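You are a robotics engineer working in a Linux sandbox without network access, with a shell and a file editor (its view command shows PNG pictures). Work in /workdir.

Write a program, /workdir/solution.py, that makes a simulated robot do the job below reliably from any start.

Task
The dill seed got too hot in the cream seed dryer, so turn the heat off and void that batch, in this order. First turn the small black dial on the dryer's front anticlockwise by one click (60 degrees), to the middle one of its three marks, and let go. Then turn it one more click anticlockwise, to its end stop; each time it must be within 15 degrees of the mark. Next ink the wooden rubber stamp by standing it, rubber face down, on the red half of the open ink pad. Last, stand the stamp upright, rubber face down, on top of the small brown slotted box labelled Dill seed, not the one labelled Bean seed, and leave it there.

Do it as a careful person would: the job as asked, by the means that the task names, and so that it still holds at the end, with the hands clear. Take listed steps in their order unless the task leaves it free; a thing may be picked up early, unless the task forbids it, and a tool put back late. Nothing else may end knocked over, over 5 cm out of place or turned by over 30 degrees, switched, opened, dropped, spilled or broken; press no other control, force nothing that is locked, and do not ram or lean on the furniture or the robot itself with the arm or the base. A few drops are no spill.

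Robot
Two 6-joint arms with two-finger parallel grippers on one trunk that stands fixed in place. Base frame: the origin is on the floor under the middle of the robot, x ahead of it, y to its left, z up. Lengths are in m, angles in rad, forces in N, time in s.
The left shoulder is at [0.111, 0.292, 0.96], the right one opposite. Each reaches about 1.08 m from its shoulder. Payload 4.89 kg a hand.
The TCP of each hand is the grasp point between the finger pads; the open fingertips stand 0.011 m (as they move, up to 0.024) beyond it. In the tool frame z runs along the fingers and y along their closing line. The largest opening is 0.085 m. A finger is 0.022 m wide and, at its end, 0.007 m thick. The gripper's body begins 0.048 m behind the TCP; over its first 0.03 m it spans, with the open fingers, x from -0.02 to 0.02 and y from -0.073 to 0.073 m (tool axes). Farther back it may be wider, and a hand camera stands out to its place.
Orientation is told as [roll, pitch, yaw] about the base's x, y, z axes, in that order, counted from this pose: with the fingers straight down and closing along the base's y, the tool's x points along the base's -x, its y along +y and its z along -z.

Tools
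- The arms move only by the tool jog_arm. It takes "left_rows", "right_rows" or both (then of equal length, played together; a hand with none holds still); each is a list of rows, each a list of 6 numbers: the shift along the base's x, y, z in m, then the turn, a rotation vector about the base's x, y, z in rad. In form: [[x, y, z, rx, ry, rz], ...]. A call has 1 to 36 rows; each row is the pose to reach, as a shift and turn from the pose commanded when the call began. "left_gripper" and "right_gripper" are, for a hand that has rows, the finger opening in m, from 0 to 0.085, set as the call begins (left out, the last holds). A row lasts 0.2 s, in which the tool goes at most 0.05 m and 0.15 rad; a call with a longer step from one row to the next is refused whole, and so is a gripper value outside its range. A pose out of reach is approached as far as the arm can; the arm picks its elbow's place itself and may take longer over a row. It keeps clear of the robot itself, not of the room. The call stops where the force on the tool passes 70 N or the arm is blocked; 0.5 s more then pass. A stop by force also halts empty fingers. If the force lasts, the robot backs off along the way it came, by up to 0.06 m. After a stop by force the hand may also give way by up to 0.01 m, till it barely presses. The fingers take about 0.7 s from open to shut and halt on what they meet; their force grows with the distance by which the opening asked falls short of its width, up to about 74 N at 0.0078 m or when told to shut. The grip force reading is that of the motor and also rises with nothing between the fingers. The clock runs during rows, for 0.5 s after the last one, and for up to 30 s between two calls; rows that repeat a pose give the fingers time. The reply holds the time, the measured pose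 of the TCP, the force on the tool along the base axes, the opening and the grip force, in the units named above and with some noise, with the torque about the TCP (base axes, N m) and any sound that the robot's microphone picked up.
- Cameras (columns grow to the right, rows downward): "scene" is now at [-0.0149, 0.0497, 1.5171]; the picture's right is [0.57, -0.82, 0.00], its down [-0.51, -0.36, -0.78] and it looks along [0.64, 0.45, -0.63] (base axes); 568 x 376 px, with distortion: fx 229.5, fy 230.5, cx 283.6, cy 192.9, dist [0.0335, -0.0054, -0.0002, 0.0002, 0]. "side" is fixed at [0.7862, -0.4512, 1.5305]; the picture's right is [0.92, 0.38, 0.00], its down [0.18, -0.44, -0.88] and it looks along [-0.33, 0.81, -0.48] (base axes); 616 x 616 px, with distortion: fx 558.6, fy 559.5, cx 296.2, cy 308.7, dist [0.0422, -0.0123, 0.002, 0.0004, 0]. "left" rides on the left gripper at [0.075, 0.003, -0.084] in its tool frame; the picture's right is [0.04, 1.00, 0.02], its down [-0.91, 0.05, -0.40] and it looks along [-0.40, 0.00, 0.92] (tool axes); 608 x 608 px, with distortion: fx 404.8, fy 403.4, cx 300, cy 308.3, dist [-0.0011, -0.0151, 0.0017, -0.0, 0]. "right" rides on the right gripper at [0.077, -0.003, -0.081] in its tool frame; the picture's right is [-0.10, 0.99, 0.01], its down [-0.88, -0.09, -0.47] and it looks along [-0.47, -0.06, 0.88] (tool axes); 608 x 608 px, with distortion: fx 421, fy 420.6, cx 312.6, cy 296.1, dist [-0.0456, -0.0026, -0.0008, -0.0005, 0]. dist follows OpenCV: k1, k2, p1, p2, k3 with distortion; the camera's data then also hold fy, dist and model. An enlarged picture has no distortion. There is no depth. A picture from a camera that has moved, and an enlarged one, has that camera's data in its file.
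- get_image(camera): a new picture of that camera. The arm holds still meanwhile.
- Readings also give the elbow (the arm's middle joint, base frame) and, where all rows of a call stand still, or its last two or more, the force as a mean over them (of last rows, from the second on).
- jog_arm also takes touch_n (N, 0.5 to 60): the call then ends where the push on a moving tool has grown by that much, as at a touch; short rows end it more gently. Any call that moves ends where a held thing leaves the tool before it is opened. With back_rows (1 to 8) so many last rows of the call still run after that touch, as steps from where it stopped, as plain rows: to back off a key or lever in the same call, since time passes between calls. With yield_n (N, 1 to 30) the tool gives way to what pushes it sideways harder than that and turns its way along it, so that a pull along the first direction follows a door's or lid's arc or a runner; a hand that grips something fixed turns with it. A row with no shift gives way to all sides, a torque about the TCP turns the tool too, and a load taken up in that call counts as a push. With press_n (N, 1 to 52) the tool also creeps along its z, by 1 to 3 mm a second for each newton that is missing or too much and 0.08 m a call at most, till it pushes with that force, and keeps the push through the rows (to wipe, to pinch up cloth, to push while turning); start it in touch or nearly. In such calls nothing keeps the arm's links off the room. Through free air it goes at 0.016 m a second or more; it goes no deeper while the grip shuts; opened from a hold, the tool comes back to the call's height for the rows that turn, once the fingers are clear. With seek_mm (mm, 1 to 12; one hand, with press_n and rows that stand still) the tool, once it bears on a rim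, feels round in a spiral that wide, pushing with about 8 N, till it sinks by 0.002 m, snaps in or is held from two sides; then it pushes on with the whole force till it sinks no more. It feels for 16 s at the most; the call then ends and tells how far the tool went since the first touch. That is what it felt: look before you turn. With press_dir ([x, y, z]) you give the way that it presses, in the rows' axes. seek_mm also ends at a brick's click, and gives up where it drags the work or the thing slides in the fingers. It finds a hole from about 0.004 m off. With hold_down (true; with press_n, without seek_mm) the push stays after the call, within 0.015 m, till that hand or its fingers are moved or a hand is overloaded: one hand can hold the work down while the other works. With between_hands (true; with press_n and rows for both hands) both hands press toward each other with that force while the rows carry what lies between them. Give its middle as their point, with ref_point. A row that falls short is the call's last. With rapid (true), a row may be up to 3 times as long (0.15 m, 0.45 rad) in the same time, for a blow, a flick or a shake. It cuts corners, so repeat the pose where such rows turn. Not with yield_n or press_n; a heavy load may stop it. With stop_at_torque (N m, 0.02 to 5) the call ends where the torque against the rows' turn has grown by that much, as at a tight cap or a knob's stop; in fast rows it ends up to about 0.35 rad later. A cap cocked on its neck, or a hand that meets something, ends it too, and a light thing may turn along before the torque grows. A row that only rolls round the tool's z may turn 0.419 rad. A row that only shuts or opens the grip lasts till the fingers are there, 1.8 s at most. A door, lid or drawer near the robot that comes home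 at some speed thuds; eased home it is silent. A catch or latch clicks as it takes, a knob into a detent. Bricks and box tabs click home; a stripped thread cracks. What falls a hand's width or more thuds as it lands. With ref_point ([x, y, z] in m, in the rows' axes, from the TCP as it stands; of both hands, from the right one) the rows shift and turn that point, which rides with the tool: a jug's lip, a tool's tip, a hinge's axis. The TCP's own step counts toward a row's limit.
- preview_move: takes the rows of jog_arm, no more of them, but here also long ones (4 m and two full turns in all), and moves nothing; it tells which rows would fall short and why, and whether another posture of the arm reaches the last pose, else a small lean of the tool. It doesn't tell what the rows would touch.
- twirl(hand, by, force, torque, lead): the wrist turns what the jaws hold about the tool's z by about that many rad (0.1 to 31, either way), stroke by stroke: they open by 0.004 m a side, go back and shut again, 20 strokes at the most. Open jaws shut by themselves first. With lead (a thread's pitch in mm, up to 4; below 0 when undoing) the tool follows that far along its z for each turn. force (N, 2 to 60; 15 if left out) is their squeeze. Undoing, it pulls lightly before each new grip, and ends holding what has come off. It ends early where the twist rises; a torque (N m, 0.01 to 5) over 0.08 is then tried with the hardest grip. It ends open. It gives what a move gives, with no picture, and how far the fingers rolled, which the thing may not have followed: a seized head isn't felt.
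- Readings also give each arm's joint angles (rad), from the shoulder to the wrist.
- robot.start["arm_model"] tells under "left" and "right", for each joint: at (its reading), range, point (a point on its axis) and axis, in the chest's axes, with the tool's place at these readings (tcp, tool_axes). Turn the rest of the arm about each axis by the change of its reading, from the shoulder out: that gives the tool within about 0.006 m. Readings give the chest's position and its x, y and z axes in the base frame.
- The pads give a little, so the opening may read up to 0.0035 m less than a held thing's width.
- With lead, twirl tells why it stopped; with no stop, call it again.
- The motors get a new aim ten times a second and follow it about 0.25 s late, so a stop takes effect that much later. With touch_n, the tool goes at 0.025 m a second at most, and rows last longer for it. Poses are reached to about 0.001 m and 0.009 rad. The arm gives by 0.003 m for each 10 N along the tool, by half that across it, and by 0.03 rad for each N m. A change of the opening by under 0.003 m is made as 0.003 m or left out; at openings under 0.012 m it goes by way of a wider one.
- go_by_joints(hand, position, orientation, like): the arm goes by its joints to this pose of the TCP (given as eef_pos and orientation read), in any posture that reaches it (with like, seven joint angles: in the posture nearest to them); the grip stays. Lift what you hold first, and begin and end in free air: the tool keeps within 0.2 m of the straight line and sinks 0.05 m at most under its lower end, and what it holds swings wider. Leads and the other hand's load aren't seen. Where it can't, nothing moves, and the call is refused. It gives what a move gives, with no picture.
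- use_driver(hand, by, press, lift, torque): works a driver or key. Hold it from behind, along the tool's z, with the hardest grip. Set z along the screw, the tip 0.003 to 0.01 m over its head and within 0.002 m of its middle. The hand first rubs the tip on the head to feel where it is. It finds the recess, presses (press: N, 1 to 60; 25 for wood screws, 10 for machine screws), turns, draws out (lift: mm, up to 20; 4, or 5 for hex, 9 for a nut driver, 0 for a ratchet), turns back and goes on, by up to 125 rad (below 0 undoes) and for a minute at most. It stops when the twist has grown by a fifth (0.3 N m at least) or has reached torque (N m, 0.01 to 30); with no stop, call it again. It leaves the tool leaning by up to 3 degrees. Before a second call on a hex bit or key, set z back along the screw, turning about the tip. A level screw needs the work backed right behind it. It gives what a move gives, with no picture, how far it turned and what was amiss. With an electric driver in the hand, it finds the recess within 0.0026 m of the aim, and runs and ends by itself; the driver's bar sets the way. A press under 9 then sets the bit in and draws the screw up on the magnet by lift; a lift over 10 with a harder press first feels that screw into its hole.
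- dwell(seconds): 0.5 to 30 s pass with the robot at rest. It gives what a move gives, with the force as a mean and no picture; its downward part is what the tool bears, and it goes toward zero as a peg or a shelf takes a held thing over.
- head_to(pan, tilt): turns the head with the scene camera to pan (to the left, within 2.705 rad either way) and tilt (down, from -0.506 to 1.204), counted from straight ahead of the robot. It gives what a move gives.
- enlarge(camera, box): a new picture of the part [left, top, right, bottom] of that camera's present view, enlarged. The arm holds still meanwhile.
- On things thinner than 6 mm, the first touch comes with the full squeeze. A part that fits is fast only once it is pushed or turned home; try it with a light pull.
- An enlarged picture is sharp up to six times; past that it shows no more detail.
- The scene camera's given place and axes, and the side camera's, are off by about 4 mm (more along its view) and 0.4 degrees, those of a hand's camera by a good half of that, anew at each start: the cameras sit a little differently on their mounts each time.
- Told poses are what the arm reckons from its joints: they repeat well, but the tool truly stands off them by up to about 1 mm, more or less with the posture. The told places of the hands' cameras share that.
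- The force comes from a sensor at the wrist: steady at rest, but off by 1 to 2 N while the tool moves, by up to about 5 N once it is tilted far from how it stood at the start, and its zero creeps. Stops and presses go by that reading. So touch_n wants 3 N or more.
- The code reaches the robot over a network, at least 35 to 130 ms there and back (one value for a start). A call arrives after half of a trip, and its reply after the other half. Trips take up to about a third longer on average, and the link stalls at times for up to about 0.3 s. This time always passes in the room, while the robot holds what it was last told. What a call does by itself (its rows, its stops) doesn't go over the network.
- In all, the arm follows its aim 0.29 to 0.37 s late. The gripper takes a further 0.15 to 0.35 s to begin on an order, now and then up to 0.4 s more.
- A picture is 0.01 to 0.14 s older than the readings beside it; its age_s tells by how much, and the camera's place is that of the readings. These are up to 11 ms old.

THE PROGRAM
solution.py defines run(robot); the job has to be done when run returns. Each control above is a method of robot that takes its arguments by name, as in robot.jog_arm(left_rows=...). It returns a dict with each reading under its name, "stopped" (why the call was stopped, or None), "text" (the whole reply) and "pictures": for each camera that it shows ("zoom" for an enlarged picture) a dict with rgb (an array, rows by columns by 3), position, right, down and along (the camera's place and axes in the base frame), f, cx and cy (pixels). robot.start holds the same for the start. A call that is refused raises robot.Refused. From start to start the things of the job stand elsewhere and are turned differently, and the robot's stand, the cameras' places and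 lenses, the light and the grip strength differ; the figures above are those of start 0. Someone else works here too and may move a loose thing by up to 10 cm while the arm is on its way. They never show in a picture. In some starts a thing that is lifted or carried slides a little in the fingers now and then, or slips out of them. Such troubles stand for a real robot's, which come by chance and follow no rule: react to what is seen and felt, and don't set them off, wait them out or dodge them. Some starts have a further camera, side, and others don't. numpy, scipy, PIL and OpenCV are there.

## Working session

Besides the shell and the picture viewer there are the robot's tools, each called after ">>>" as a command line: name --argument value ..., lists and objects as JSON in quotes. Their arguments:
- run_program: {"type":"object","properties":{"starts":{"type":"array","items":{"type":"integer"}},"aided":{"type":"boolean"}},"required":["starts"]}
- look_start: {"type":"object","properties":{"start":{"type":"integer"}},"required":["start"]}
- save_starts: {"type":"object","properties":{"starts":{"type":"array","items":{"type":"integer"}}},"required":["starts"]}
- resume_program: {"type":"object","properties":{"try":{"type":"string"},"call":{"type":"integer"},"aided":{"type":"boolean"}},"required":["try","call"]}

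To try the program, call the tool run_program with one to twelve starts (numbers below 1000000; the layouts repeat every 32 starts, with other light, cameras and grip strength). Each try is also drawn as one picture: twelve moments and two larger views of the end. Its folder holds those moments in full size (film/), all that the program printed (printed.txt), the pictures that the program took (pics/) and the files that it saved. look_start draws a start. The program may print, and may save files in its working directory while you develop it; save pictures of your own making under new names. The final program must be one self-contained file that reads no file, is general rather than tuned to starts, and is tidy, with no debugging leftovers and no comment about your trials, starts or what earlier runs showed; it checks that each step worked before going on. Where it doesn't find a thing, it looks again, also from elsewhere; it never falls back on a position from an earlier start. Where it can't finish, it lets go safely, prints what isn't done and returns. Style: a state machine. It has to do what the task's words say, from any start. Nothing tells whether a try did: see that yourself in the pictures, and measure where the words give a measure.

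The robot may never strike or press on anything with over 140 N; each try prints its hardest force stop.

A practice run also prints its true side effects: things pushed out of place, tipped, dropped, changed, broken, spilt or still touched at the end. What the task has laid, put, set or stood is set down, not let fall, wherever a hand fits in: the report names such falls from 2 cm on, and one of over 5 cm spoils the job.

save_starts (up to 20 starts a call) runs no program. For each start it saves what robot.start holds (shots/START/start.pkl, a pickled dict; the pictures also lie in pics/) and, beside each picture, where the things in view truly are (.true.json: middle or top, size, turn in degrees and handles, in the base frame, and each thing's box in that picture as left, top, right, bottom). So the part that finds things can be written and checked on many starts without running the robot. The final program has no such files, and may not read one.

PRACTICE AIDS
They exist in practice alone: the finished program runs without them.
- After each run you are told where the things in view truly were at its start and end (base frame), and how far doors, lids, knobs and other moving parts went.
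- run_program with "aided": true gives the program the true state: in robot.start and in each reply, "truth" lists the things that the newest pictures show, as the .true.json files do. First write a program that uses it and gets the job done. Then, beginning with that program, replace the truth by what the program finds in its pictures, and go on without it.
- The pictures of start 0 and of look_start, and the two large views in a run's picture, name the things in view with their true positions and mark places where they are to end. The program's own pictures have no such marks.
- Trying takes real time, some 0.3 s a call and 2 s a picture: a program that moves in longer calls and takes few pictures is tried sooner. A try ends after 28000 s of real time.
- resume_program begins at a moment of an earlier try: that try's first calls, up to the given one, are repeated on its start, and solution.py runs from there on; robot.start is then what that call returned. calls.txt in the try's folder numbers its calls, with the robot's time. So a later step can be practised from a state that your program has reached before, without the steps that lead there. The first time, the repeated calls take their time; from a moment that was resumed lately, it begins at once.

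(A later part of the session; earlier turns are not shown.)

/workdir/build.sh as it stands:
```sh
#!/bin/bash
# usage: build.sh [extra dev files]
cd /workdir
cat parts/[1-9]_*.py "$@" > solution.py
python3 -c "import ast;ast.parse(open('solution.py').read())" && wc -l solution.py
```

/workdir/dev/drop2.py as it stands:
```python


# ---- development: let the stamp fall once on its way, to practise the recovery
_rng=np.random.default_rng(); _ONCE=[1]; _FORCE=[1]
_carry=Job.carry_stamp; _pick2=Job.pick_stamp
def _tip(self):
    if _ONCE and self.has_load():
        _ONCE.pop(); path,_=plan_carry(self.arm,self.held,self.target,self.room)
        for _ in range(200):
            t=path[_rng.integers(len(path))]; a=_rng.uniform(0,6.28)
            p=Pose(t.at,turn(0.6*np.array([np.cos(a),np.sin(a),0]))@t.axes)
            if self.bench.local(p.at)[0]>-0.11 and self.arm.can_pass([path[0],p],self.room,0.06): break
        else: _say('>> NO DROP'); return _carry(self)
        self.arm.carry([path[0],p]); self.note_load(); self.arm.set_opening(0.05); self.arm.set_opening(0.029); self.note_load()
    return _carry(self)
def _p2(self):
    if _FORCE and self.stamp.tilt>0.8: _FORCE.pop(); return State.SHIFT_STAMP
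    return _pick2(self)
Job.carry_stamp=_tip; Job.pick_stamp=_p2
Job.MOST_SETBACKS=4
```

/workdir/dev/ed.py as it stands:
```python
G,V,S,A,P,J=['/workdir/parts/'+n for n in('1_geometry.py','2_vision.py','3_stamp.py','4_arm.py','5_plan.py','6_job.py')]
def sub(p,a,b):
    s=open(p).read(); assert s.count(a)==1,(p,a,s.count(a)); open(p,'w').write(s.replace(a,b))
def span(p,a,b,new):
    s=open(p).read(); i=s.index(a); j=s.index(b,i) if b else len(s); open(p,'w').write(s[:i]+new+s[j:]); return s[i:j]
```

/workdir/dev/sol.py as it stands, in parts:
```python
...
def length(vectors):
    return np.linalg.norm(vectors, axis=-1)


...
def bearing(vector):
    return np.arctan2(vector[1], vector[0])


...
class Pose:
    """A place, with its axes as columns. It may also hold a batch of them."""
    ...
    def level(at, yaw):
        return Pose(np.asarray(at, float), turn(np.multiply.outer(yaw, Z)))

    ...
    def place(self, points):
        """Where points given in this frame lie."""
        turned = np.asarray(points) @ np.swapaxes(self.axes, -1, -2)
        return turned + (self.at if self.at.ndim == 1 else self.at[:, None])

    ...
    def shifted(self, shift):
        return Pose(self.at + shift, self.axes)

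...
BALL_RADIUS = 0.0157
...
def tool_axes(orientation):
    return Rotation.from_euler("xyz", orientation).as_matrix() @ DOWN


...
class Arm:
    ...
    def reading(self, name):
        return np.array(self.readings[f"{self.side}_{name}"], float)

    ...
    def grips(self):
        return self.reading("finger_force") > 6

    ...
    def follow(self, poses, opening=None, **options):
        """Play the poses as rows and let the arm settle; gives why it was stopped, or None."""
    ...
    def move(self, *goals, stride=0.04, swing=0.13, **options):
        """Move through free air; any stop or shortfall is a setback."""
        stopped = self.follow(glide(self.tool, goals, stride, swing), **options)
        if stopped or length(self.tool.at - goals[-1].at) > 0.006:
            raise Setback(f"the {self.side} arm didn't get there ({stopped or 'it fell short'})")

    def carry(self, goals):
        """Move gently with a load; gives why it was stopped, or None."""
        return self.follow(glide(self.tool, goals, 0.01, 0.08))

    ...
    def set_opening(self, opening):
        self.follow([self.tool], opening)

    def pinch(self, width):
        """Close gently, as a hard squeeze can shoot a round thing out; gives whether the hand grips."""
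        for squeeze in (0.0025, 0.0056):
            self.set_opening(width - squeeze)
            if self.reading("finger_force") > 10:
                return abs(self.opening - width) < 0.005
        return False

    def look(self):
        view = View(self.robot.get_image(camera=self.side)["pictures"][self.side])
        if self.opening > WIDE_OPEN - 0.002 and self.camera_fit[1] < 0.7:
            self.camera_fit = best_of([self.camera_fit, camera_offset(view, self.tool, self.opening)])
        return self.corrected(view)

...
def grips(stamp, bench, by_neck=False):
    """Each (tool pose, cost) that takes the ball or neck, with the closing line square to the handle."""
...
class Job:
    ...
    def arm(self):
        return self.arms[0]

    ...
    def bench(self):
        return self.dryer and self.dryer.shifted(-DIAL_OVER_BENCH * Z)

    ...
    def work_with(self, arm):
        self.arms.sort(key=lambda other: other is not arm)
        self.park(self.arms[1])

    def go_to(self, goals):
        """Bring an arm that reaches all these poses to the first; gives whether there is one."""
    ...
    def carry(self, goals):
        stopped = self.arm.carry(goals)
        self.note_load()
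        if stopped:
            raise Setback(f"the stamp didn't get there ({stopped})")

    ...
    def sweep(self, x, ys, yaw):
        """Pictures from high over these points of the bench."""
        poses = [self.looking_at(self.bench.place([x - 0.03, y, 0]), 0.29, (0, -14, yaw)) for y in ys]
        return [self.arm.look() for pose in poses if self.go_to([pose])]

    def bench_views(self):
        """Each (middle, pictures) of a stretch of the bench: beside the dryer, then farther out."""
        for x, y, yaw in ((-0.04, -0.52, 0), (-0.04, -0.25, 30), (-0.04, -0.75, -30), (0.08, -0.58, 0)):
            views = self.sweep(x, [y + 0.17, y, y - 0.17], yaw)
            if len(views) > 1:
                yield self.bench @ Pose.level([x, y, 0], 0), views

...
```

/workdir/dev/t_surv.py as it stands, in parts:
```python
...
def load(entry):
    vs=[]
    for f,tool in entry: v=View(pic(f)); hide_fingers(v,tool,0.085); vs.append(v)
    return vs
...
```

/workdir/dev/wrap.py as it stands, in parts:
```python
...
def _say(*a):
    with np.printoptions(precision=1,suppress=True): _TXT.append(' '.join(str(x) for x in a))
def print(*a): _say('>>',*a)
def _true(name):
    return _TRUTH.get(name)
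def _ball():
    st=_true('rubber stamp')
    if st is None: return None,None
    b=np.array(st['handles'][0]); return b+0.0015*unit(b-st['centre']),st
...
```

```bash
cd /workdir && for s in 67 79 69; do echo == $s; sed -n '/Setback/,$p' runs/023_start$s/trace.txt | grep -vE 'RECOVER|WITHDRAW|find_tops|FIND_TARGET|spot_target' | cut -c1-120 | head -48; done
```

```text
== 67
>> Setback in CARRY_STAMP: the stamp has slipped out of the fingers
CHECK_STAMP #78 right t 178.8 op 0.0853 0.1 F [ 0.8 -0.3 -0.3]
    find_stamp #84 (0.68, 'err [-1.4, 1.1, 0.3] tilt 86/89 dyaw -0') 16.8s
CHECK_STAMP #84 right t 188.5 op 0.0853 0.0 F [ 0.7 -0.7 -0.7]
    find_stamp #90 (0.64, 'err [-2.6, 1.7, -0.4] tilt 89/89 dyaw 1') 16.8s
SHIFT_STAMP #90 right t 216.2 op 0.0853 0.0 F [ 0.5 -0.7  0.6]
    plan_pick #90 ('right', [-2.0, 15.0, 7.0]) 0.1s
    stamp_in_place #92 (True, 0.67, 'err [-2.2, 1.3, 1.7] tilt 87/89 dyaw 0')
    stamp_in_place #94 (True, 0.71, 'err [-1.3, 1.2, 1.4] tilt 86/89 dyaw 0')
   stop: stopped in row 9 (right hand): the held thing left the tool; the commanded pose is now the
>> Setback in SHIFT_STAMP: the stamp has slipped out of the fingers
CHECK_STAMP #100 right t 256.8 op 0.0848 0.1 F [ 0.3 -0.1 -0.3]
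    find_stamp #106 (0.71, 'err [-2.1, 1.1, -0.7] tilt 90/89 dyaw -0') 16.9s
PICK_STAMP #106 right t 267.1 op 0.0848 0.0 F [ 1.1 -1.1  0. ]
    plan_pick #106 None 0.3s
SHIFT_STAMP #106 right t 267.1 op 0.0848 0.0 F [ 1.1 -1.1  0. ]
    plan_pick #106 ('right', [-2.0, 15.0, 7.0]) 0.1s
    stamp_in_place #108 (True, 0.69, 'err [-1.6, 0.8, 1.6] tilt 87/89 dyaw -0')
    stamp_in_place #110 (True, 0.67, 'err [-1.0, 1.1, 1.4] tilt 86/89 dyaw -1')
   stop: stopped in row 34 (right hand): the force on the tool changed by as much as was asked; the
CHECK_STAMP #115 right t 310.8 op 0.0517 0.0 F [ 0.   0.4 -0.6]
    find_stamp #121 (0.68, 'err [-2.3, 0.8, -0.9] tilt 89/89 dyaw 0') 17.1s
PICK_STAMP #121 right t 318.7 op 0.0853 0.1 F [ 0.5 -0.8 -0.3]
    plan_pick #121 ('right', [-2.0, 14.0, 7.0]) 0.1s
    stamp_in_place #123 (True, 0.73, 'err [-2.1, 0.6, 2.0] tilt 87/89 dyaw 0')
    stamp_in_place #125 (True, 0.73, 'err [-2.3, 0.7, 1.3] tilt 87/89 dyaw 0')
CARRY_STAMP #126 right t 347.5 op 0.0313 22.9 F [0.7 0.3 0.9]
CHECK_LOAD #127 right t 353.8 op 0.0313 23.4 F [ 0.3 -1.5 -2. ]
    slide_in #128 ('steady', 'err [-1.0, 1.7, -2.0] tilt 38/38 dyaw -0') 3.4s
CARRY_STAMP #128 right t 353.8 op 0.0313 23.4 F [ 0.3 -1.5 -2. ]
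CHECK_LOAD #129 right t 360.9 op 0.0313 22.7 F [-0.6 -0.5 -2.4]
    slide_in #130 ('steady', 'err [0.7, 1.6, -2.4] tilt 0/1 dyaw 0') 3.2s
STAND_STAMP #130 right t 360.9 op 0.0313 22.7 F [-0.6 -0.5 -2.4]
   stop: stopped in row 25 (right hand): the force on the tool changed by as much as was asked; the
CHECK_STAMP #135 right t 376.9 op 0.0527 0.0 F [-0.2 -0.4 -2.5]
    find_stamp #141 (0.63, 'err [0.1, 0.8, -0.7] tilt 1/0 dyaw 0') 6.2s
PICK_STAMP #141 right t 386.4 op 0.0853 0.1 F [ 0.7 -1.5 -0.3]
    plan_pick #141 ('right', [0.0, -0.0, -30.0]) 0.5s
    stamp_in_place #143 (True, 0.59, 'err [-1.1, 1.3, 1.8] tilt 2/0 dyaw 0')
    stamp_in_place #145 (True, 0.55, 'err [-0.8, 1.1, 0.4] tilt 2/0 dyaw -1')
   stop: stopped in row 3 (right hand): the held thing left the tool; the commanded pose is now the
CARRY_STAMP #146 right t 410.8 op 0.0309 10.6 F [ 0.9 -0.2 -0.2]
   stop: stopped in row 5 (right hand): the held thing left the tool; the commanded pose is now the
>> Setback in CARRY_STAMP: the stamp has slipped out of the fingers
CHECK_STAMP #151 right t 420.7 op 0.0853 0.0 F [ 0.7 -0.5 -0.8]
    find_stamp #157 (0.63, 'err [-0.7, 0.5, -1.1] tilt 2/2 dyaw -1') 9.0s
PICK_STAMP #157 right t 429.8 op 0.0853 0.1 F [ 0.7 -1.3 -0.1]
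    plan_pick #157 ('right', [0.0, -0.0, -18.0]) 0.5s
== 79
>> Setback in CARRY_STAMP: the stamp has slipped out of the fingers
CHECK_STAMP #73 right t 171.6 op 0.0852 0.1 F [ 0.  -0.4 -0.4]
    find_stamp #79 (0.65, 'err [-1.8, -2.2, 0.9] tilt 85/89 dyaw 0') 16.4s
CHECK_STAMP #79 right t 181.1 op 0.0852 0.0 F [-0.1 -0.3  0.4]
    find_stamp #85 (0.67, 'err [-1.7, -2.5, 0.3] tilt 86/89 dyaw -0') 17.0s
SHIFT_STAMP #85 right t 208.5 op 0.0852 0.2 F [-0.8 -0.5  0.1]
    plan_pick #85 None 0.3s
    plan_pick #85 ('right', [-18.0, 24.0, 38.0]) 0.1s
    stamp_in_place #87 (True, 0.68, 'err [-1.5, -1.7, 0.6] tilt 85/89 dyaw 0')
    stamp_in_place #89 (True, 0.62, 'err [-0.1, -0.7, -0.9] tilt 87/89 dyaw -1')
   stop: stopped in row 6 (right hand): the held thing left the tool; the commanded pose is now the
>> Setback in SHIFT_STAMP: the stamp has slipped out of the fingers
CHECK_STAMP #95 right t 248.7 op 0.0852 0.1 F [ 0.2 -0.9 -0.2]
    find_stamp #101 (0.68, 'err [-1.3, -2.0, 0.2] tilt 86/89 dyaw -0') 16.7s
PICK_STAMP #101 right t 258.2 op 0.0852 0.0 F [ 0.3 -0.6  0.3]
    plan_pick #101 ('right', [-33.0, 24.0, 54.0]) 0.1s
    stamp_in_place #103 (True, 0.65, 'err [-0.5, -1.2, -0.8] tilt 84/89 dyaw 0')
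    stamp_in_place #105 (True, 0.65, 'err [-1.0, -0.4, -1.0] tilt 84/89 dyaw 1')
CARRY_STAMP #106 right t 287.7 op 0.0312 16.7 F [ 0.3 -0.7 -0.1]
CHECK_LOAD #108 right t 297.2 op 0.0312 19.6 F [ 0.  -0.1 -1.1]
    slide_in #109 ('SLID', 'err [-1.8, 0.4, -1.6] tilt 19/15 dyaw 2') 3.5s
    slide_in #111 ('SLID', 'err [-3.9, 2.1, -1.5] tilt 20/15 dyaw 2') 6.4s
    slide_in #113 ('SLID', 'err [-2.3, -0.6, -1.6] tilt 20/15 dyaw -0') 9.9s
>> The stamp has slid in the fingers.
CARRY_STAMP #113 right t 314.7 op 0.0312 20.0 F [ 0.3 -0.8 -0.5]
CHECK_LOAD #114 right t 329.2 op 0.0317 20.9 F [-0.4 -0.5 -1.5]
    slide_in #115 ('steady', 'err [-1.3, 1.0, -1.0] tilt 0/8 dyaw -0') 3.6s
STAND_STAMP #116 right t 329.2 op 0.0317 20.9 F [-0.4 -0.5 -1.5]
   stop: stopped in row 24 (right hand): the force on the tool changed by as much as was asked; the
CHECK_STAMP #121 right t 347.2 op 0.0521 0.1 F [ 0.5 -0.3 -0.7]
    find_stamp #127 (0.63, 'err [0.4, -0.3, -1.8] tilt 1/0 dyaw -1') 16.9s
>> Done: ink the stamp on the pad.
PICK_STAMP #127 right t 355.5 op 0.0847 0.0 F [-0.2 -1.3  0. ]
    plan_pick #127 ('right', [0.0, -0.0, -21.0]) 0.5s
    stamp_in_place #129 (True, 0.52, 'err [0.6, -0.7, -2.6] tilt 1/0 dyaw -2')
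    stamp_in_place #131 (True, 0.55, 'err [0.8, 0.5, -3.6] tilt 2/0 dyaw -1')
CARRY_STAMP #132 right t 390.0 op 0.0312 17.3 F [ 0.  -0.9 -0.3]
CHECK_LOAD #133 right t 394.3 op 0.0312 20.0 F [-0.5 -1.  -0.5]
    slide_in #134 ('steady', 'err [0.3, 0.7, -1.4] tilt 0/0 dyaw -0') 3.3s
CARRY_STAMP #134 right t 394.3 op 0.0312 20.0 F [-0.5 -1.  -0.5]
CHECK_LOAD #135 right t 401.3 op 0.0312 20.2 F [-0.1 -1.1 -0.7]
    slide_in #136 ('steady', 'err [-0.3, 0.2, -1.3] tilt 0/3 dyaw -2') 3.4s
CARRY_STAMP #136 right t 401.3 op 0.0312 20.2 F [-0.1 -1.1 -0.7]
CHECK_LOAD #137 right t 407.2 op 0.0312 19.8 F [-0.1 -1.1 -1.2]
    slide_in #138 ('steady', 'err [-0.4, 0.0, -1.2] tilt 0/3 dyaw -2') 3.4s
STAND_STAMP #139 right t 407.2 op 0.0312 19.8 F [-0.1 -1.1 -1.2]
   stop: stopped in row 15 (right hand): the force on the tool changed by as much as was asked; the
CHECK_STAMP #144 right t 424.1 op 0.0528 0.1 F [-0.4 -1.1 -0.6]
== 69
>> Setback in CARRY_STAMP: the stamp has slipped out of the fingers
CHECK_STAMP #73 right t 172.3 op 0.0852 0.0 F [ 0.6 -0.3  0.5]
    find_stamp #79 (0.78, 'err [-0.6, 1.9, -0.1] tilt 87/89 dyaw -0') 6.2s
CHECK_STAMP #79 right t 181.2 op 0.0852 0.0 F [ 0.  -0.1  1.4]
    find_stamp #85 (0.74, 'err [-1.0, 2.2, -0.4] tilt 90/89 dyaw -0') 16.6s
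SHIFT_STAMP #85 right t 198.7 op 0.0852 0.1 F [ 0.1 -0.1  1. ]
    plan_pick #85 None 0.4s
    plan_pick #85 ('right', [-2.0, 30.0, 4.0]) 0.5s
    stamp_in_place #87 (True, 0.75, 'err [-1.3, 2.1, 0.7] tilt 87/89 dyaw -0')
    stamp_in_place #89 (True, 0.76, 'err [-1.2, 1.5, 1.0] tilt 87/89 dyaw -0')
   stop: stopped in row 7 (right hand): the held thing left the tool; the commanded pose is now the
>> Setback in SHIFT_STAMP: the stamp has slipped out of the fingers
CHECK_STAMP #95 right t 239.2 op 0.0852 0.1 F [-0.1 -0.1  0.5]
    find_stamp #101 (0.7, 'err [-1.0, 2.0, -0.2] tilt 89/89 dyaw 0') 16.7s
PICK_STAMP #101 right t 248.0 op 0.0852 0.0 F [ 0.2 -0.6  0.9]
    plan_pick #101 None 0.3s
SHIFT_STAMP #101 right t 248.0 op 0.0852 0.0 F [ 0.2 -0.6  0.9]
    plan_pick #101 None 0.3s
    plan_pick #101 ('right', [-34.0, 30.0, 49.0]) 0.6s
    stamp_in_place #103 (True, 0.76, 'err [-1.0, 1.7, 0.8] tilt 87/89 dyaw 0')
    stamp_in_place #105 (True, 0.74, 'err [-1.0, 1.7, 1.1] tilt 87/89 dyaw 0')
   stop: stopped in row 34 (right hand): the force on the tool changed by as much as was asked; the
CHECK_STAMP #110 right t 294.4 op 0.052 0.0 F [-0.3  0.2  0.1]
    find_stamp #116 (0.7, 'err [-0.5, -1.5, -1.1] tilt 88/89 dyaw -0') 13.9s
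PICK_STAMP #116 right t 304.8 op 0.0848 0.2 F [ 0.4 -0.2  0.9]
    plan_pick #116 ('right', [-32.0, 28.0, 49.0]) 0.6s
    stamp_in_place #118 (True, 0.69, 'err [-0.7, -0.6, 1.1] tilt 86/89 dyaw 0')
    stamp_in_place #120 (True, 0.69, 'err [-1.3, -2.2, -2.4] tilt 89/89 dyaw -0')
CARRY_STAMP #121 right t 333.4 op 0.0312 16.2 F [ 0.6  2.3 -0.3]
   stop: stopped in row 13 (right hand): the held thing left the tool; the commanded pose is now th
>> Setback in CARRY_STAMP: the stamp has slipped out of the fingers
CHECK_STAMP #126 right t 346.1 op 0.0852 0.0 F [0.3 0.  0.2]
    find_stamp #132 (0.74, 'err [0.6, 3.9, 1.0] tilt 86/89 dyaw 1') 17.0s
PICK_STAMP #132 right t 355.0 op 0.0852 0.0 F [ 0.1 -0.3  1.1]
    plan_pick #132 None 0.2s
SHIFT_STAMP #132 right t 355.0 op 0.0852 0.0 F [ 0.1 -0.3  1.1]
    plan_pick #132 ('right', [20.0, 23.0, -41.0]) 0.4s
    stamp_in_place #134 (True, 0.77, 'err [0.3, 3.5, 1.9] tilt 85/89 dyaw 1')
    stamp_in_place #136 (True, 0.72, 'err [0.8, 2.2, 0.6] tilt 86/89 dyaw 1')
   stop: stopped in row 34 (right hand): the force on the tool changed by as much as was asked; the
CHECK_STAMP #141 right t 400.8 op 0.0524 0.0 F [-0.1 -0.1 -0.1]
    find_stamp #147 (0.69, 'err [-1.0, 3.6, 0.9] tilt 87/89 dyaw 2') 16.7s
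PICK_STAMP #147 right t 409.1 op 0.0852 0.0 F [ 0.  -0.5  1.3]
    plan_pick #147 ('right', [19.0, 23.0, -40.0]) 0.3s
    stamp_in_place #149 (True, 0.7, 'err [-0.5, 2.6, -0.7] tilt 91/89 dyaw 1')
    stamp_in_place #151 (True, 0.69, 'err [-1.1, 2.7, -1.7] tilt 90/89 dyaw 0')
CARRY_STAMP #152 right t 438.4 op 0.0312 15.6 F [0.3 0.4 1.8]
CHECK_LOAD #153 right t 445.8 op 0.0312 15.9 F [-0.4  0.4  0.8]
```

```bash
cd /workdir/dev && cat > t_calls.py <<'E'
import sys,pickle,numpy as np
np.set_printoptions(precision=1,suppress=True)
L=pickle.load(open(f'/workdir/runs/{sys.argv[1]}/log.pkl','rb'))
for rg in sys.argv[2:]:
    a,b=map(int,rg.split('-'))
    for i in range(a,b+1):
        n,k,r,st=L[i]
        if n!='jog_arm': continue
        h='left' if 'left_rows' in k else 'right'
        t=[t for t in r.get('truth') or [] if 'stamp' in t['name']]
        print(i,len(k[h+'_rows']),'ask',k.get(h+'_gripper') and round(k[h+'_gripper'],4),'op',r[h+'_opening'],'g',r[h+'_finger_force'],'F',r[h+'_ft_force'],'z',r[h+'_eef_pos'][2],(r['stopped'] or '')[11:50],[l[:60] for l in r['text'].split('\n') if 'heard' in l])
    print()
E
python3 t_calls.py 023_start67 93-97 111-113 146-148; python3 t_calls.py 023_start79 90-92;  python3 t_calls.py 023_start69 90-92 106-108 121-123 137-139; grep -n "left the tool" -B1 -A1 ../runs/023_start67/trace.txt | tail -8 | cut -c1-110;  grep -c SHIFT ../runs/023_start70/trace.txt
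```

```text
93 15 ask None op 0.0319 g 0.1 F [0.6, 0.1, 0.2] z 0.8824  []
95 3 ask 0.0175 op 0.0204 g 17.0 F [0.7, 0.1, 0.3] z 0.8825  []
96 15 ask None op 0.0181 g 0.0 F [0.8, -0.1, -0.1] z 0.9275 row 9 (right hand): the held thing left []
97 3 ask 0.052 op 0.0521 g 0.1 F [0.7, -0.2, 0.4] z 0.9277  []

111 3 ask 0.0175 op 0.0199 g 17.0 F [0.5, -1.3, -0.1] z 0.8826  []
112 15 ask None op 0.0199 g 16.3 F [1.1, -0.6, -0.6] z 0.9278  []
113 36 ask None op 0.0199 g 16.3 F [0.1, -0.4, 0.8] z 0.8826 row 34 (right hand): the force on the t []

146 3 ask 0.0289 op 0.0309 g 10.6 F [0.9, -0.2, -0.2] z 0.939 row 3 (right hand): the held thing left []
147 21 ask None op 0.0288 g 0.0 F [0.5, -0.1, -0.8] z 0.9711 row 5 (right hand): the held thing left []
148 3 ask 0.052 op 0.0517 g 0.1 F [0.2, -0.1, -0.6] z 0.9712  []

90 3 ask 0.0175 op 0.0209 g 12.4 F [0.0, -0.4, 1.0] z 0.8844  []
91 10 ask None op 0.0175 g 0.0 F [-1.4, -0.2, -0.1] z 0.9303 row 6 (right hand): the held thing left []
92 3 ask 0.052 op 0.0528 g 0.0 F [-1.7, -0.4, 0.4] z 0.9302  []

90 3 ask 0.0175 op 0.0204 g 17.3 F [0.6, 0.3, 1.0] z 0.8804  []
91 18 ask None op 0.0176 g 0.1 F [-0.1, -0.6, 0.5] z 0.9259 row 7 (right hand): the held thing left []
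92 3 ask 0.052 op 0.0528 g 0.0 F [0.0, -0.4, 0.5] z 0.9258  []

106 3 ask 0.0175 op 0.0204 g 15.6 F [-0.2, -0.2, 0.2] z 0.8799  []
107 24 ask None op 0.0204 g 15.6 F [-0.3, 0.1, -0.1] z 0.9257  []
108 36 ask None op 0.0204 g 16.1 F [0.3, -0.1, 0.5] z 0.8804 row 34 (right hand): the force on the t []

121 3 ask 0.0289 op 0.0312 g 16.2 F [0.6, 2.3, -0.3] z 0.8764  []
122 30 ask None op 0.0276 g 0.0 F [0.4, 2.7, -0.5] z 0.97 row 13 (right hand): the held thing lef []
123 3 ask 0.052 op 0.0524 g 0.0 F [0.6, 2.4, -0.5] z 0.97  []

137 3 ask 0.0175 op 0.02 g 15.9 F [0.2, 0.2, 0.4] z 0.8779  []
138 16 ask None op 0.02 g 16.0 F [0.5, 0.3, -0.2] z 0.9257  []
139 36 ask None op 0.02 g 15.8 F [0.5, 0.0, 0.6] z 0.8798 row 34 (right hand): the force on the t []

86:   stop: stopped in row 3 (right hand): the held thing left the tool; the commanded pose is now the
87-CARRY_STAMP #146 right t 410.8 op 0.0309 10.6 F [ 0.9 -0.2 -0.2]
88:   stop: stopped in row 5 (right hand): the held thing left the tool; the commanded pose is now the
89->> Setback in CARRY_STAMP: the stamp has slipped out of the fingers
--
100-CARRY_STAMP #162 right t 456.4 op 0.0313 23.2 F [ 0.9 -0.9  0.4]
101:   stop: stopped in row 21 (right hand): the held thing left the tool; the commanded pose is now th
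102->> Setback in CARRY_STAMP: the stamp has slipped out of the fingers
1
```

```bash
cd /workdir && for d in runs/0{08,09,10,11,12,14,16,17,18,19,20,21,22,23}_*; do [ -f $d/trace.txt ] || continue; a=$(grep -c 'slipped out' $d/trace.txt); b=$(grep -c 'has slid' $d/trace.txt); c=$(grep -c 'held thing left' $d/trace.txt); t=$(grep -c 'TIP\|DROP' $d/trace.txt); echo -n "${d#runs/}:$a,$b,$c,$t "; done | sed 's/_start/\//g'; echo; cd dev; python3 t_calls.py 023_start67 162-166; python3 t_calls.py 022_start70 181-182; sed -n 98,104p ../runs/023_start67/trace.txt | cut -c1-120; python3 - <<'E'
import pickle
L=pickle.load(open('/workdir/runs/023_start67/log.pkl','rb'))
print(L[146][2]['text'][:900])
E
```

```text
008/32:0,0,0,1 008/36:0,0,0,1 008/37:0,0,0,1 008/47:0,0,0,1 008/48:0,0,0,0 008/49:0,0,0,1 009/105:0,0,0,0 009/17:0,0,0,0 009/33:0,0,0,0 009/4:0,0,0,0 009/47:0,0,0,0 009/48:0,0,0,0 009/68:0,0,0,0 009/71:0,0,0,0 009/77:0,0,0,0 009/83:0,0,0,0 010/48:0,0,0,0 010/66:0,0,0,0 010/69:0,0,0,0 010/71:0,0,0,0 010/72:0,0,0,0 010/76:0,0,0,0 011/64:1,2,0,1 011/67:1,0,0,1 011/70:1,0,1,1 011/74:1,0,0,1 011/78:0,0,0,1 011/79:1,0,0,1 017/107:0,1,0,0 017/112:0,0,0,0 017/113:0,0,0,0 017/116:0,0,0,0 017/124:0,0,0,0 017/148:0,0,0,0 017/59:0,0,0,0 017/84:0,0,0,0 017/91:0,0,0,0 017/97:0,0,0,0 018/160:0,0,0,0 018/161:0,0,0,0 018/162:0,0,0,0 018/163:1,0,1,0 018/164:0,0,0,0 018/165:0,0,0,0 018/166:0,0,0,0 018/167:0,0,0,0 018/168:0,0,0,0 018/169:0,0,0,0 018/170:0,0,0,0 018/171:0,0,0,0 021/1:0,0,0,0 021/107:0,0,0,0 021/163:0,0,0,0 021/35:0,0,0,0 021/47:1,0,1,0 021/64:0,0,0,0 021/70:0,0,0,0 022/64:1,0,0,1 022/67:2,0,1,1 022/70:2,0,2,1 022/74:1,0,1,1 022/79:1,0,0,1 023/64:0,0,0,1 023/67:4,0,4,0 023/69:3,0,2,0 023/70:1,0,1,0 023/74:1,0,2,0 023/79:2,1,1,0 
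162 3 ask 0.0289 op 0.0313 g 23.2 F [0.9, -0.9, 0.4] z 0.9391  []
163 21 ask None op 0.0296 g 1.3 F [0.7, 0.1, -0.2] z 0.9703 row 21 (right hand): the held thing lef []
164 3 ask 0.052 op 0.0525 g 0.1 F [0.6, 0.0, -0.6] z 0.9703  []
165 7 ask None op 0.0525 g 0.0 F [0.5, 0.3, -0.7] z 1.0199  []
166 6 ask None op 0.0525 g 0.1 F [1.3, 0.0, -1.0] z 1.1455  []

181 3 ask 0.0289 op 0.0307 g 17.5 F [0.7, -0.5, 0.8] z 0.9454 row 3 (right hand): the held thing left []
182 18 ask None op 0.0288 g 0.0 F [0.8, -1.1, -0.4] z 0.9782 row 7 (right hand): the held thing left []

    stamp_in_place #159 (True, 0.58, 'err [-0.0, 0.8, -0.9] tilt 1/2 dyaw -0')
    stamp_in_place #161 (True, 0.57, 'err [-1.4, 0.4, -0.3] tilt 2/2 dyaw -0')
CARRY_STAMP #162 right t 456.4 op 0.0313 23.2 F [ 0.9 -0.9  0.4]
   stop: stopped in row 21 (right hand): the held thing left the tool; the commanded pose is now th
>> Setback in CARRY_STAMP: the stamp has slipped out of the fingers
RECOVER #163 right t 462.0 op 0.0296 1.3 F [ 0.7  0.1 -0.2]
WITHDRAW #163 right t 462.0 op 0.0296 1.3 F [ 0.7  0.1 -0.2]
clock: 410.8
left_eef_pos: [0.3801, 0.5499, 1.3003]
left_orientation: [0.002, 0.002, 0.0]
left_ft_force: [0.1, -0.5, -0.1]
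left_mean force: [0.18, -0.6, 0.05]
left_moment: [0.11, -0.01, -0.01]
left_opening: 0.0853
left_finger_force: 0.1
left_joint angles: [-0.782, -0.312, 0.0, 1.412, 1.1, 1.574, -0.782]
left_elbow: [-0.028, 0.3229, 1.3642]
right_eef_pos: [0.7054, -0.4153, 0.939]
right_orientation: [0.0, -0.002, -0.522]
right_ft_force: [0.9, -0.2, -0.2]
right_mean force: [0.51, -0.58, 0.57]
right_moment: [0.01, 0.1, 0.03]
right_opening: 0.0309
right_finger_force: 10.6
right_joint angles: [-0.202, 0.426, 0.0, 1.583, 2.011, 1.571, 0.319]
right_elbow: [0.2341, -0.448, 1.347]
right joints allow a turn about the tool's z of: [2.618, -3.316]
chest position: [0.0, 0.0, 0.9601]
chest axes: [[1.0, 0.0, 0.0], [0.0, 1.0, 0.0], [0.0, 0.0, 1.0]]
head pan, tilt: [-0.136, 0.471]
stopped in row 3 (right 
```

```bash
cd /workdir && cat > dev/griptest.py <<'E'


# ---- development: how securely do different squeezes hold the ball?
def _test(self):
    _JOB[0]=self
    d=_true('seed dryer heat dial'); self.dryer=Pose.level(d['pivot'],bearing(d['axis']))
    self.work_with(min(self.arms,key=lambda a:length(a.rest.at-self.bench.place([0,-0.58,0]))))
    next(self.bench_views()); 
    for y in (-0.6,-0.5,-0.7):
        if _ball()[0] is None: self.sweep(-0.04,[y],0)
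    res={}; arm=self.arm; first=True
    for n in range(36):
        b,st=_ball()
        if b is None or st['tilt']>5: _say('>> fell',n); break
        g=Pose(b+0.009*Z,tool_axes([0,0,self.bench.yaw]))
        if first: self.go_to([g.shifted(0.1*Z)]); first=False
        arm.move(g.shifted(0.05*Z),opening=0.052); arm.move(g,stride=0.01)
        sq=(0.0025,0.0045,0.0065)[n%3]
        s0=arm.follow([arm.tool],2*BALL_RADIUS-sq); f0=float(arm.reading('finger_force'))
        s1=arm.carry([g.shifted(0.03*Z),g.shifted(0.03*Z+0.02*self.bench.axes[:,0]),g.shifted(0.03*Z),g.shifted(0.001*Z)]); f1=float(arm.reading('finger_force'))
        arm.set_opening(0.052); arm.move(g.shifted(0.06*Z),stride=0.02); arm.look()
        res.setdefault(sq,[]).append(f"{'P' if s0 else ''}{'X' if s1 else ''}{f0:.0f}/{f1:.0f}")
    for k,v in res.items(): _say('>> ',k,*v)
Job.run=_test
E
./build.sh dev/wrap.py dev/griptest.py
```

```text
1702 solution.py
```

>>> run_program --starts '[67,70,69,164]' --aided true

```text
start 67: the program ran to its end; ended at 458 s after 260 calls; force stops 0; side effects: none; picture: runs/024_start67/film.png
truly, at the start (base frame, m): seed dryer heat dial middle [0.736, 0.337, 1.106], turned to 60.0 degrees (shut -60.0, open 60.0); rubber stamp middle [0.726, -0.213, 0.893], turned 90.0 degrees; ink pad top [0.707, -0.415, 0.868], turned -16.0 degrees; seed drying box middle [0.722, -0.108, 0.869], turned -15.0 degrees; seed dryer start key middle [0.763, 0.133, 1.106], slid to -0.0 (shut 0.0, open 0.003)
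truly, at the end (base frame, m): seed dryer heat dial middle [0.736, 0.337, 1.106], turned to 60.0 degrees (shut -60.0, open 60.0); rubber stamp middle [0.737, -0.235, 0.893], turned 102.0 degrees; ink pad top [0.707, -0.415, 0.868], turned -16.0 degrees; seed drying box middle [0.722, -0.108, 0.869], turned -15.0 degrees; disc polisher start key middle [0.878, -0.126, 0.896], slid to -0.0 (shut 0.0, open 0.003); ink pad middle [0.717, -0.381, 0.862], turned -16.0 degrees; tape eraser erase key middle [0.914, -0.364, 0.916], slid to -0.0 (shut 0.0, open 0.003); seed drying box middle [0.694, 0.006, 0.869], turned -84.0 degrees; tape eraser middle [0.986, -0.306, 0.884], turned -84.0 degrees; badge blank middle [0.811, -0.483, 0.856], turned -177.0 degrees; disc polisher lid middle [0.974, -0.066, 0.913], turned to -0.0 degrees (shut 0.0, open 95.0); disc polisher middle [0.961, -0.067, 0.879], turned -84.0 degrees; seed dryer start key middle [0.763, 0.133, 1.106], slid to -0.0 (shut 0.0, open 0.003); disc polisher cord middle [1.123, -0.116, 0.879]; book middle [0.775, -0.664, 0.943], turned -114.0 degrees; badge press arm middle [1.054, -0.53, 0.964], turned to -0.0 degrees (shut 0.0, open 32.0)
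truly, parts that move: seed dryer heat dial turns from -60 (shut) to 60 (open) degrees: 60 at the start, 60 to 60 on the way, 60 at the end; seed dryer start key slides from 0 (shut) to 3 (open) mm: -0 at the start, -0 to -0 on the way, -0 at the end; seed dryer door turns from 0 (shut) to 100 (open) degrees: 0 at the start, 0 to 0 on the way, 0 at the end; disc polisher start key slides from 0 (shut) to 3 (open) mm: -0 at the start, -0 to -0 on the way, -0 at the end; disc polisher lid turns from 0 (shut) to 95 (open) degrees: -0 at the start, -0 to -0 on the way, -0 at the end; tape eraser erase key slides from 0 (shut) to 3 (open) mm: -0 at the start, -0 to -0 on the way, -0 at the end; badge press arm turns from 0 (shut) to 32 (open) degrees: -0 at the start, -0 to -0 on the way, -0 at the end
 0.0025 24/23 25/25 17/17 23/23 23/23 X23/0 PX11/1 24/24 24/23 24/24 13/13 24/24
 0.0045 37/37 37/36 33/33 36/37 37/36 30/29 40/40 X34/0 37/37 37/37 40/40 34/34
 0.0065 58/58 58/55 57/57 58/58 58/58 58/57 58/59 54/55 55/56 X58/0 58/57 58/58 cpu 3

start 70: the program ran to its end; ended at 373 s after 203 calls; force stops 0; side effects: none; picture: runs/024_start70/film.png
truly, at the start (base frame, m): seed dryer heat dial middle [0.768, -0.246, 1.113], turned to 60.0 degrees (shut -60.0, open 60.0); rubber stamp middle [0.292, -0.598, 0.9], turned -31.0 degrees; ink pad top [0.194, -0.758, 0.875], turned -61.0 degrees; seed drying box middle [0.406, -0.542, 0.876], turned 60.0 degrees
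truly, at the end (base frame, m): seed dryer heat dial middle [0.768, -0.246, 1.113], turned to 60.0 degrees (shut -60.0, open 60.0); rubber stamp middle [0.295, -0.593, 0.9], turned -29.0 degrees; ink pad top [0.194, -0.758, 0.875], turned -61.0 degrees; seed drying box middle [0.406, -0.542, 0.876], turned 60.0 degrees; ink pad middle [0.225, -0.741, 0.869], turned -61.0 degrees; disc polisher start key middle [0.499, -0.649, 0.903], slid to -0.0 (shut 0.0, open 0.003); tape eraser erase key middle [0.338, -0.827, 0.923], slid to -0.0 (shut 0.0, open 0.003); seed drying box middle [0.485, -0.423, 0.876], turned -135.0 degrees; tape eraser middle [0.429, -0.846, 0.891], turned -135.0 degrees; badge blank middle [0.155, -0.864, 0.863], turned -2.0 degrees; disc polisher middle [0.598, -0.676, 0.886], turned -135.0 degrees; disc polisher lid middle [0.607, -0.685, 0.92], turned to -0.0 degrees (shut 0.0, open 95.0); badge blank middle [0.058, -0.85, 0.863], turned 145.0 degrees; seed dryer start key middle [0.628, -0.396, 1.113], slid to -0.0 (shut 0.0, open 0.003)
truly, parts that move: seed dryer heat dial turns from -60 (shut) to 60 (open) degrees: 60 at the start, 60 to 60 on the way, 60 at the end; seed dryer start key slides from 0 (shut) to 3 (open) mm: -0 at the start, -0 to -0 on the way, -0 at the end; seed dryer door turns from 0 (shut) to 100 (open) degrees: 0 at the start, 0 to 0 on the way, 0 at the end; disc polisher start key slides from 0 (shut) to 3 (open) mm: -0 at the start, -0 to -0 on the way, -0 at the end; disc polisher lid turns from 0 (shut) to 95 (open) degrees: -0 at the start, -0 to -0 on the way, -0 at the end; tape eraser erase key slides from 0 (shut) to 3 (open) mm: -0 at the start, -0 to -0 on the way, -0 at the end
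t))
         ~~~~^^^^^^^^^^^^^
  File "solution.py", line 1582, in run
    Job(robot).run()
    ~~~~~~~~~~~~~~^^
  File "solution.py", line 1699, in _test
    arm.set_opening(0.052); arm.move(g.shifted(0.06*Z),stride=0.02); arm.look()
                            ~~~~~~~~^^^^^^^^^^^^^^^^^^^^^^^^^^^^^^^
  File "solution.py", line 937, in move
    raise Setback(f"the {self.side} arm didn't get there ({stopped or 'it fell short'})")
<run_path>.Setback: the right arm didn't get there (it fell short)
 cpu 3

start 69: the program ran to its end; ended at 354 s after 197 calls; force stops 0; side effects: none; picture: runs/024_start69/film.png
truly, at the start (base frame, m): seed dryer heat dial middle [0.824, -0.187, 1.102], turned to 60.0 degrees (shut -60.0, open 60.0); rubber stamp middle [0.424, -0.582, 0.889], turned 71.0 degrees; ink pad top [0.328, -0.717, 0.864], turned -41.0 degrees; seed drying box middle [0.492, -0.469, 0.865], turned 153.0 degrees
truly, at the end (base frame, m): seed dryer heat dial middle [0.824, -0.187, 1.102], turned to 60.0 degrees (shut -60.0, open 60.0); rubber stamp middle [0.417, -0.605, 0.893], turned 74.0 degrees; ink pad top [0.327, -0.718, 0.864], turned -41.0 degrees; seed drying box middle [0.492, -0.469, 0.865], turned 153.0 degrees; ink pad middle [0.35, -0.691, 0.858], turned -41.0 degrees; disc polisher start key middle [0.579, -0.604, 0.893], slid to -0.0 (shut 0.0, open 0.003); tape eraser erase key middle [0.428, -0.791, 0.913], slid to -0.0 (shut 0.0, open 0.003); tape eraser middle [0.52, -0.806, 0.88], turned -131.0 degrees; badge blank middle [0.281, -0.797, 0.853], turned 125.0 degrees; disc polisher lid middle [0.689, -0.634, 0.91], turned to -0.0 degrees (shut 0.0, open 95.0); disc polisher middle [0.679, -0.625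, 0.876], turned -131.0 degrees; seed drying box middle [0.551, -0.38, 0.865], turned -131.0 degrees; badge blank middle [0.141, -0.842, 0.853], turned 92.0 degrees; disc polisher cord middle [0.752, -0.778, 0.876]; seed dryer start key middle [0.692, -0.344, 1.102], slid to -0.0 (shut 0.0, open 0.003); badge press middle [0.357, -0.999, 0.893], turned -94.0 degrees
truly, parts that move: seed dryer heat dial turns from -60 (shut) to 60 (open) degrees: 60 at the start, 60 to 60 on the way, 60 at the end; seed dryer start key slides from 0 (shut) to 3 (open) mm: -0 at the start, -0 to -0 on the way, -0 at the end; seed dryer door turns from 0 (shut) to 100 (open) degrees: 0 at the start, 0 to 0 on the way, 0 at the end; disc polisher start key slides from 0 (shut) to 3 (open) mm: -0 at the start, -0 to -0 on the way, -0 at the end; disc polisher lid turns from 0 (shut) to 95 (open) degrees: -0 at the start, -0 to -0 on the way, -0 at the end; tape eraser erase key slides from 0 (shut) to 3 (open) mm: -0 at the start, -0 to -0 on the way, -0 at the end; badge press arm turns from 0 (shut) to 32 (open) degrees: -0 at the start, -0 to -0 on the way, -0 at the end
fell 27
 0.0025 16/16 16/16 16/16 PX13/0 16/16 16/18 16/17 PX17/0 16/16
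 0.0045 25/25 26/26 25/24 25/26 26/26 19/19 20/19 28/28 23/24
 0.0065 32/32 31/32 42/34 42/41 42/42 40/41 33/33 32/32 36/36 cpu 3

start 164: the program ran to its end; ended at 475 s after 260 calls; force stops 0; side effects: none; picture: runs/024_start164/film.png
truly, at the start (base frame, m): seed dryer heat dial middle [0.734, 0.42, 1.11], turned to 60.0 degrees (shut -60.0, open 60.0); rubber stamp middle [0.667, -0.235, 0.897], turned -85.0 degrees; ink pad top [0.821, -0.31, 0.872], turned 99.0 degrees; seed drying box middle [0.716, -0.079, 0.873], turned -108.0 degrees
truly, at the end (base frame, m): seed dryer heat dial middle [0.734, 0.42, 1.11], turned to 60.0 degrees (shut -60.0, open 60.0); rubber stamp middle [0.666, -0.237, 0.897], turned -78.0 degrees; ink pad top [0.821, -0.31, 0.872], turned 99.0 degrees; seed drying box middle [0.716, -0.079, 0.873], turned -108.0 degrees; ink pad middle [0.785, -0.316, 0.866], turned 99.0 degrees; tape eraser erase key middle [0.916, -0.279, 0.921], slid to -0.0 (shut 0.0, open 0.003); badge blank middle [0.829, -0.434, 0.861], turned 135.0 degrees; disc polisher start key middle [0.879, -0.042, 0.901], slid to -0.0 (shut 0.0, open 0.003); tape eraser middle [0.988, -0.221, 0.888], turned -84.0 degrees; seed drying box middle [0.694, 0.088, 0.873], turned -84.0 degrees; badge blank middle [0.777, -0.562, 0.861], turned 144.0 degrees; badge press arm middle [0.999, -0.461, 0.968], turned to -0.0 degrees (shut 0.0, open 32.0); disc polisher middle [0.961, 0.018, 0.883], turned -84.0 degrees; disc polisher lid middle [0.975, 0.019, 0.918], turned to -0.0 degrees (shut 0.0, open 95.0); badge press middle [1.015, -0.48, 0.901], turned -50.0 degrees
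truly, parts that move: seed dryer heat dial turns from -60 (shut) to 60 (open) degrees: 60 at the start, 60 to 60 on the way, 60 at the end; seed dryer start key slides from 0 (shut) to 3 (open) mm: -0 at the start, -0 to -0 on the way, -0 at the end; seed dryer door turns from 0 (shut) to 100 (open) degrees: 0 at the start, 0 to 0 on the way, 0 at the end; disc polisher start key slides from 0 (shut) to 3 (open) mm: -0 at the start, -0 to -0 on the way, -0 at the end; disc polisher lid turns from 0 (shut) to 95 (open) degrees: -0 at the start, -0 to -0 on the way, -0 at the end; tape eraser erase key slides from 0 (shut) to 3 (open) mm: -0 at the start, -0 to -0 on the way, -0 at the end; badge press arm turns from 0 (shut) to 32 (open) degrees: -0 at the start, -0 to -0 on the way, -0 at the end
 0.0025 16/16 16/16 16/16 17/16 16/16 16/15 16/16 16/16 16/16 16/16 16/16 16/17
 0.0045 21/21 21/22 21/21 21/21 22/21 22/21 21/22 21/21 21/21 21/21 22/22 22/22
 0.0065 32/33 32/32 33/33 32/33 32/33 32/32 33/33 33/33 32/32 33/33 30/31 30/31 cpu 3
```

```bash
cd /workdir/dev && python3 t_calls.py 024_start70 197-203; python3 - <<'E'
import pickle,numpy as np
L=pickle.load(open('/workdir/runs/024_start70/log.pkl','rb'))
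print(L[-1][2]['text'].split('tilt:')[1][:400])
for s in (67,70,69):
    L=pickle.load(open(f'/workdir/runs/024_start{s}/log.pkl','rb')); last=None; ev=[]; cnt={}
    for i,(n,k,r,st) in enumerate(L):
        if n=='jog_arm':
            g=k.get('right_gripper')
            if g and g<0.04: sq=round(31.4-g*1000,1); f=r['right_finger_force']; cnt[sq]=cnt.get(sq,0)+1
            if r['stopped']: ev.append((i,g and round(g,4),r['stopped'][11:17]))
        t=[t for t in r.get('truth') or [] if 'rubber stamp' in t['name']]
        if n=='get_image' and t:
            c=np.array(t[0]['centre'])
            if ev: print(s,sq,f,ev,np.round((c-last)*1000),t[0]['tilt'])
            last=c; ev=[]
    print(cnt)
E
```

```text
198 3 ask 0.052 op 0.052 g 0.0 F [0.9, -0.6, 1.9] z 0.9819  []
199 8 ask None op 0.052 g 0.1 F [0.8, -0.6, 0.0] z 0.9314  []
200 3 ask 0.0289 op 0.0384 g 0.1 F [0.6, -0.6, 0.1] z 0.9316 row 3 (right hand): the held thing left []
201 14 ask None op 0.0323 g 19.5 F [2.1, 6.7, 49.3] z 0.9514  []
202 3 ask 0.052 op 0.0515 g 0.0 F [0.3, -1.1, 0.4] z 0.9532  []
203 4 ask None op 0.0515 g 0.0 F [1.1, -0.5, 0.2] z 0.9703  []

 [-0.653, 0.733]
67 2.5 23.2 [(117, None, 'row 5 ')] [-1. -1.  0.] 0
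67 2.5 10.7 [(137, 0.0289, 'row 3 '), (138, None, 'row 6 ')] [-3.  0.  0.] 0
67 4.5 33.5 [(166, None, 'row 12')] [5. 1. 0.] 0
67 6.5 57.9 [(215, None, 'row 11')] [5. 0. 0.] 0
{2.5: 12, 4.5: 12, 6.5: 12}
70 2.5 21.1 [(75, None, 'row 12')] [ 2. -2.  0.] 0
70 2.5 20.1 [(138, None, 'row 7 ')] [2. 1. 0.] 0
{2.5: 10, 4.5: 9, 6.5: 9}
69 2.5 13.4 [(74, 0.0289, 'row 3 '), (75, None, 'row 7 ')] [  7. -10.   0.] 0
69 2.5 16.8 [(158, 0.0289, 'row 3 '), (159, None, 'row 7 ')] [ 0. -3.  0.] 0
{2.5: 9, 4.5: 9, 6.5: 9}
```

```bash
cd /workdir/dev && python3 - <<'E'
from ed import *
span(A,'    def pinch(self, width):','    def look(self):','''    def pinch(self, width):
        """Grip short of full force, which can shoot a round thing out; gives whether the hand grips."""
        for squeeze in (0.0048, 0.008):
            self.set_opening(width - squeeze)
            if not self.readings["stopped"] and self.reading("finger_force") > 15:
                return abs(self.opening - width) < 0.005
        return False

''')
E
cd .. && ./build.sh dev/wrap.py dev/drop2.py
```

```text
1698 solution.py
```

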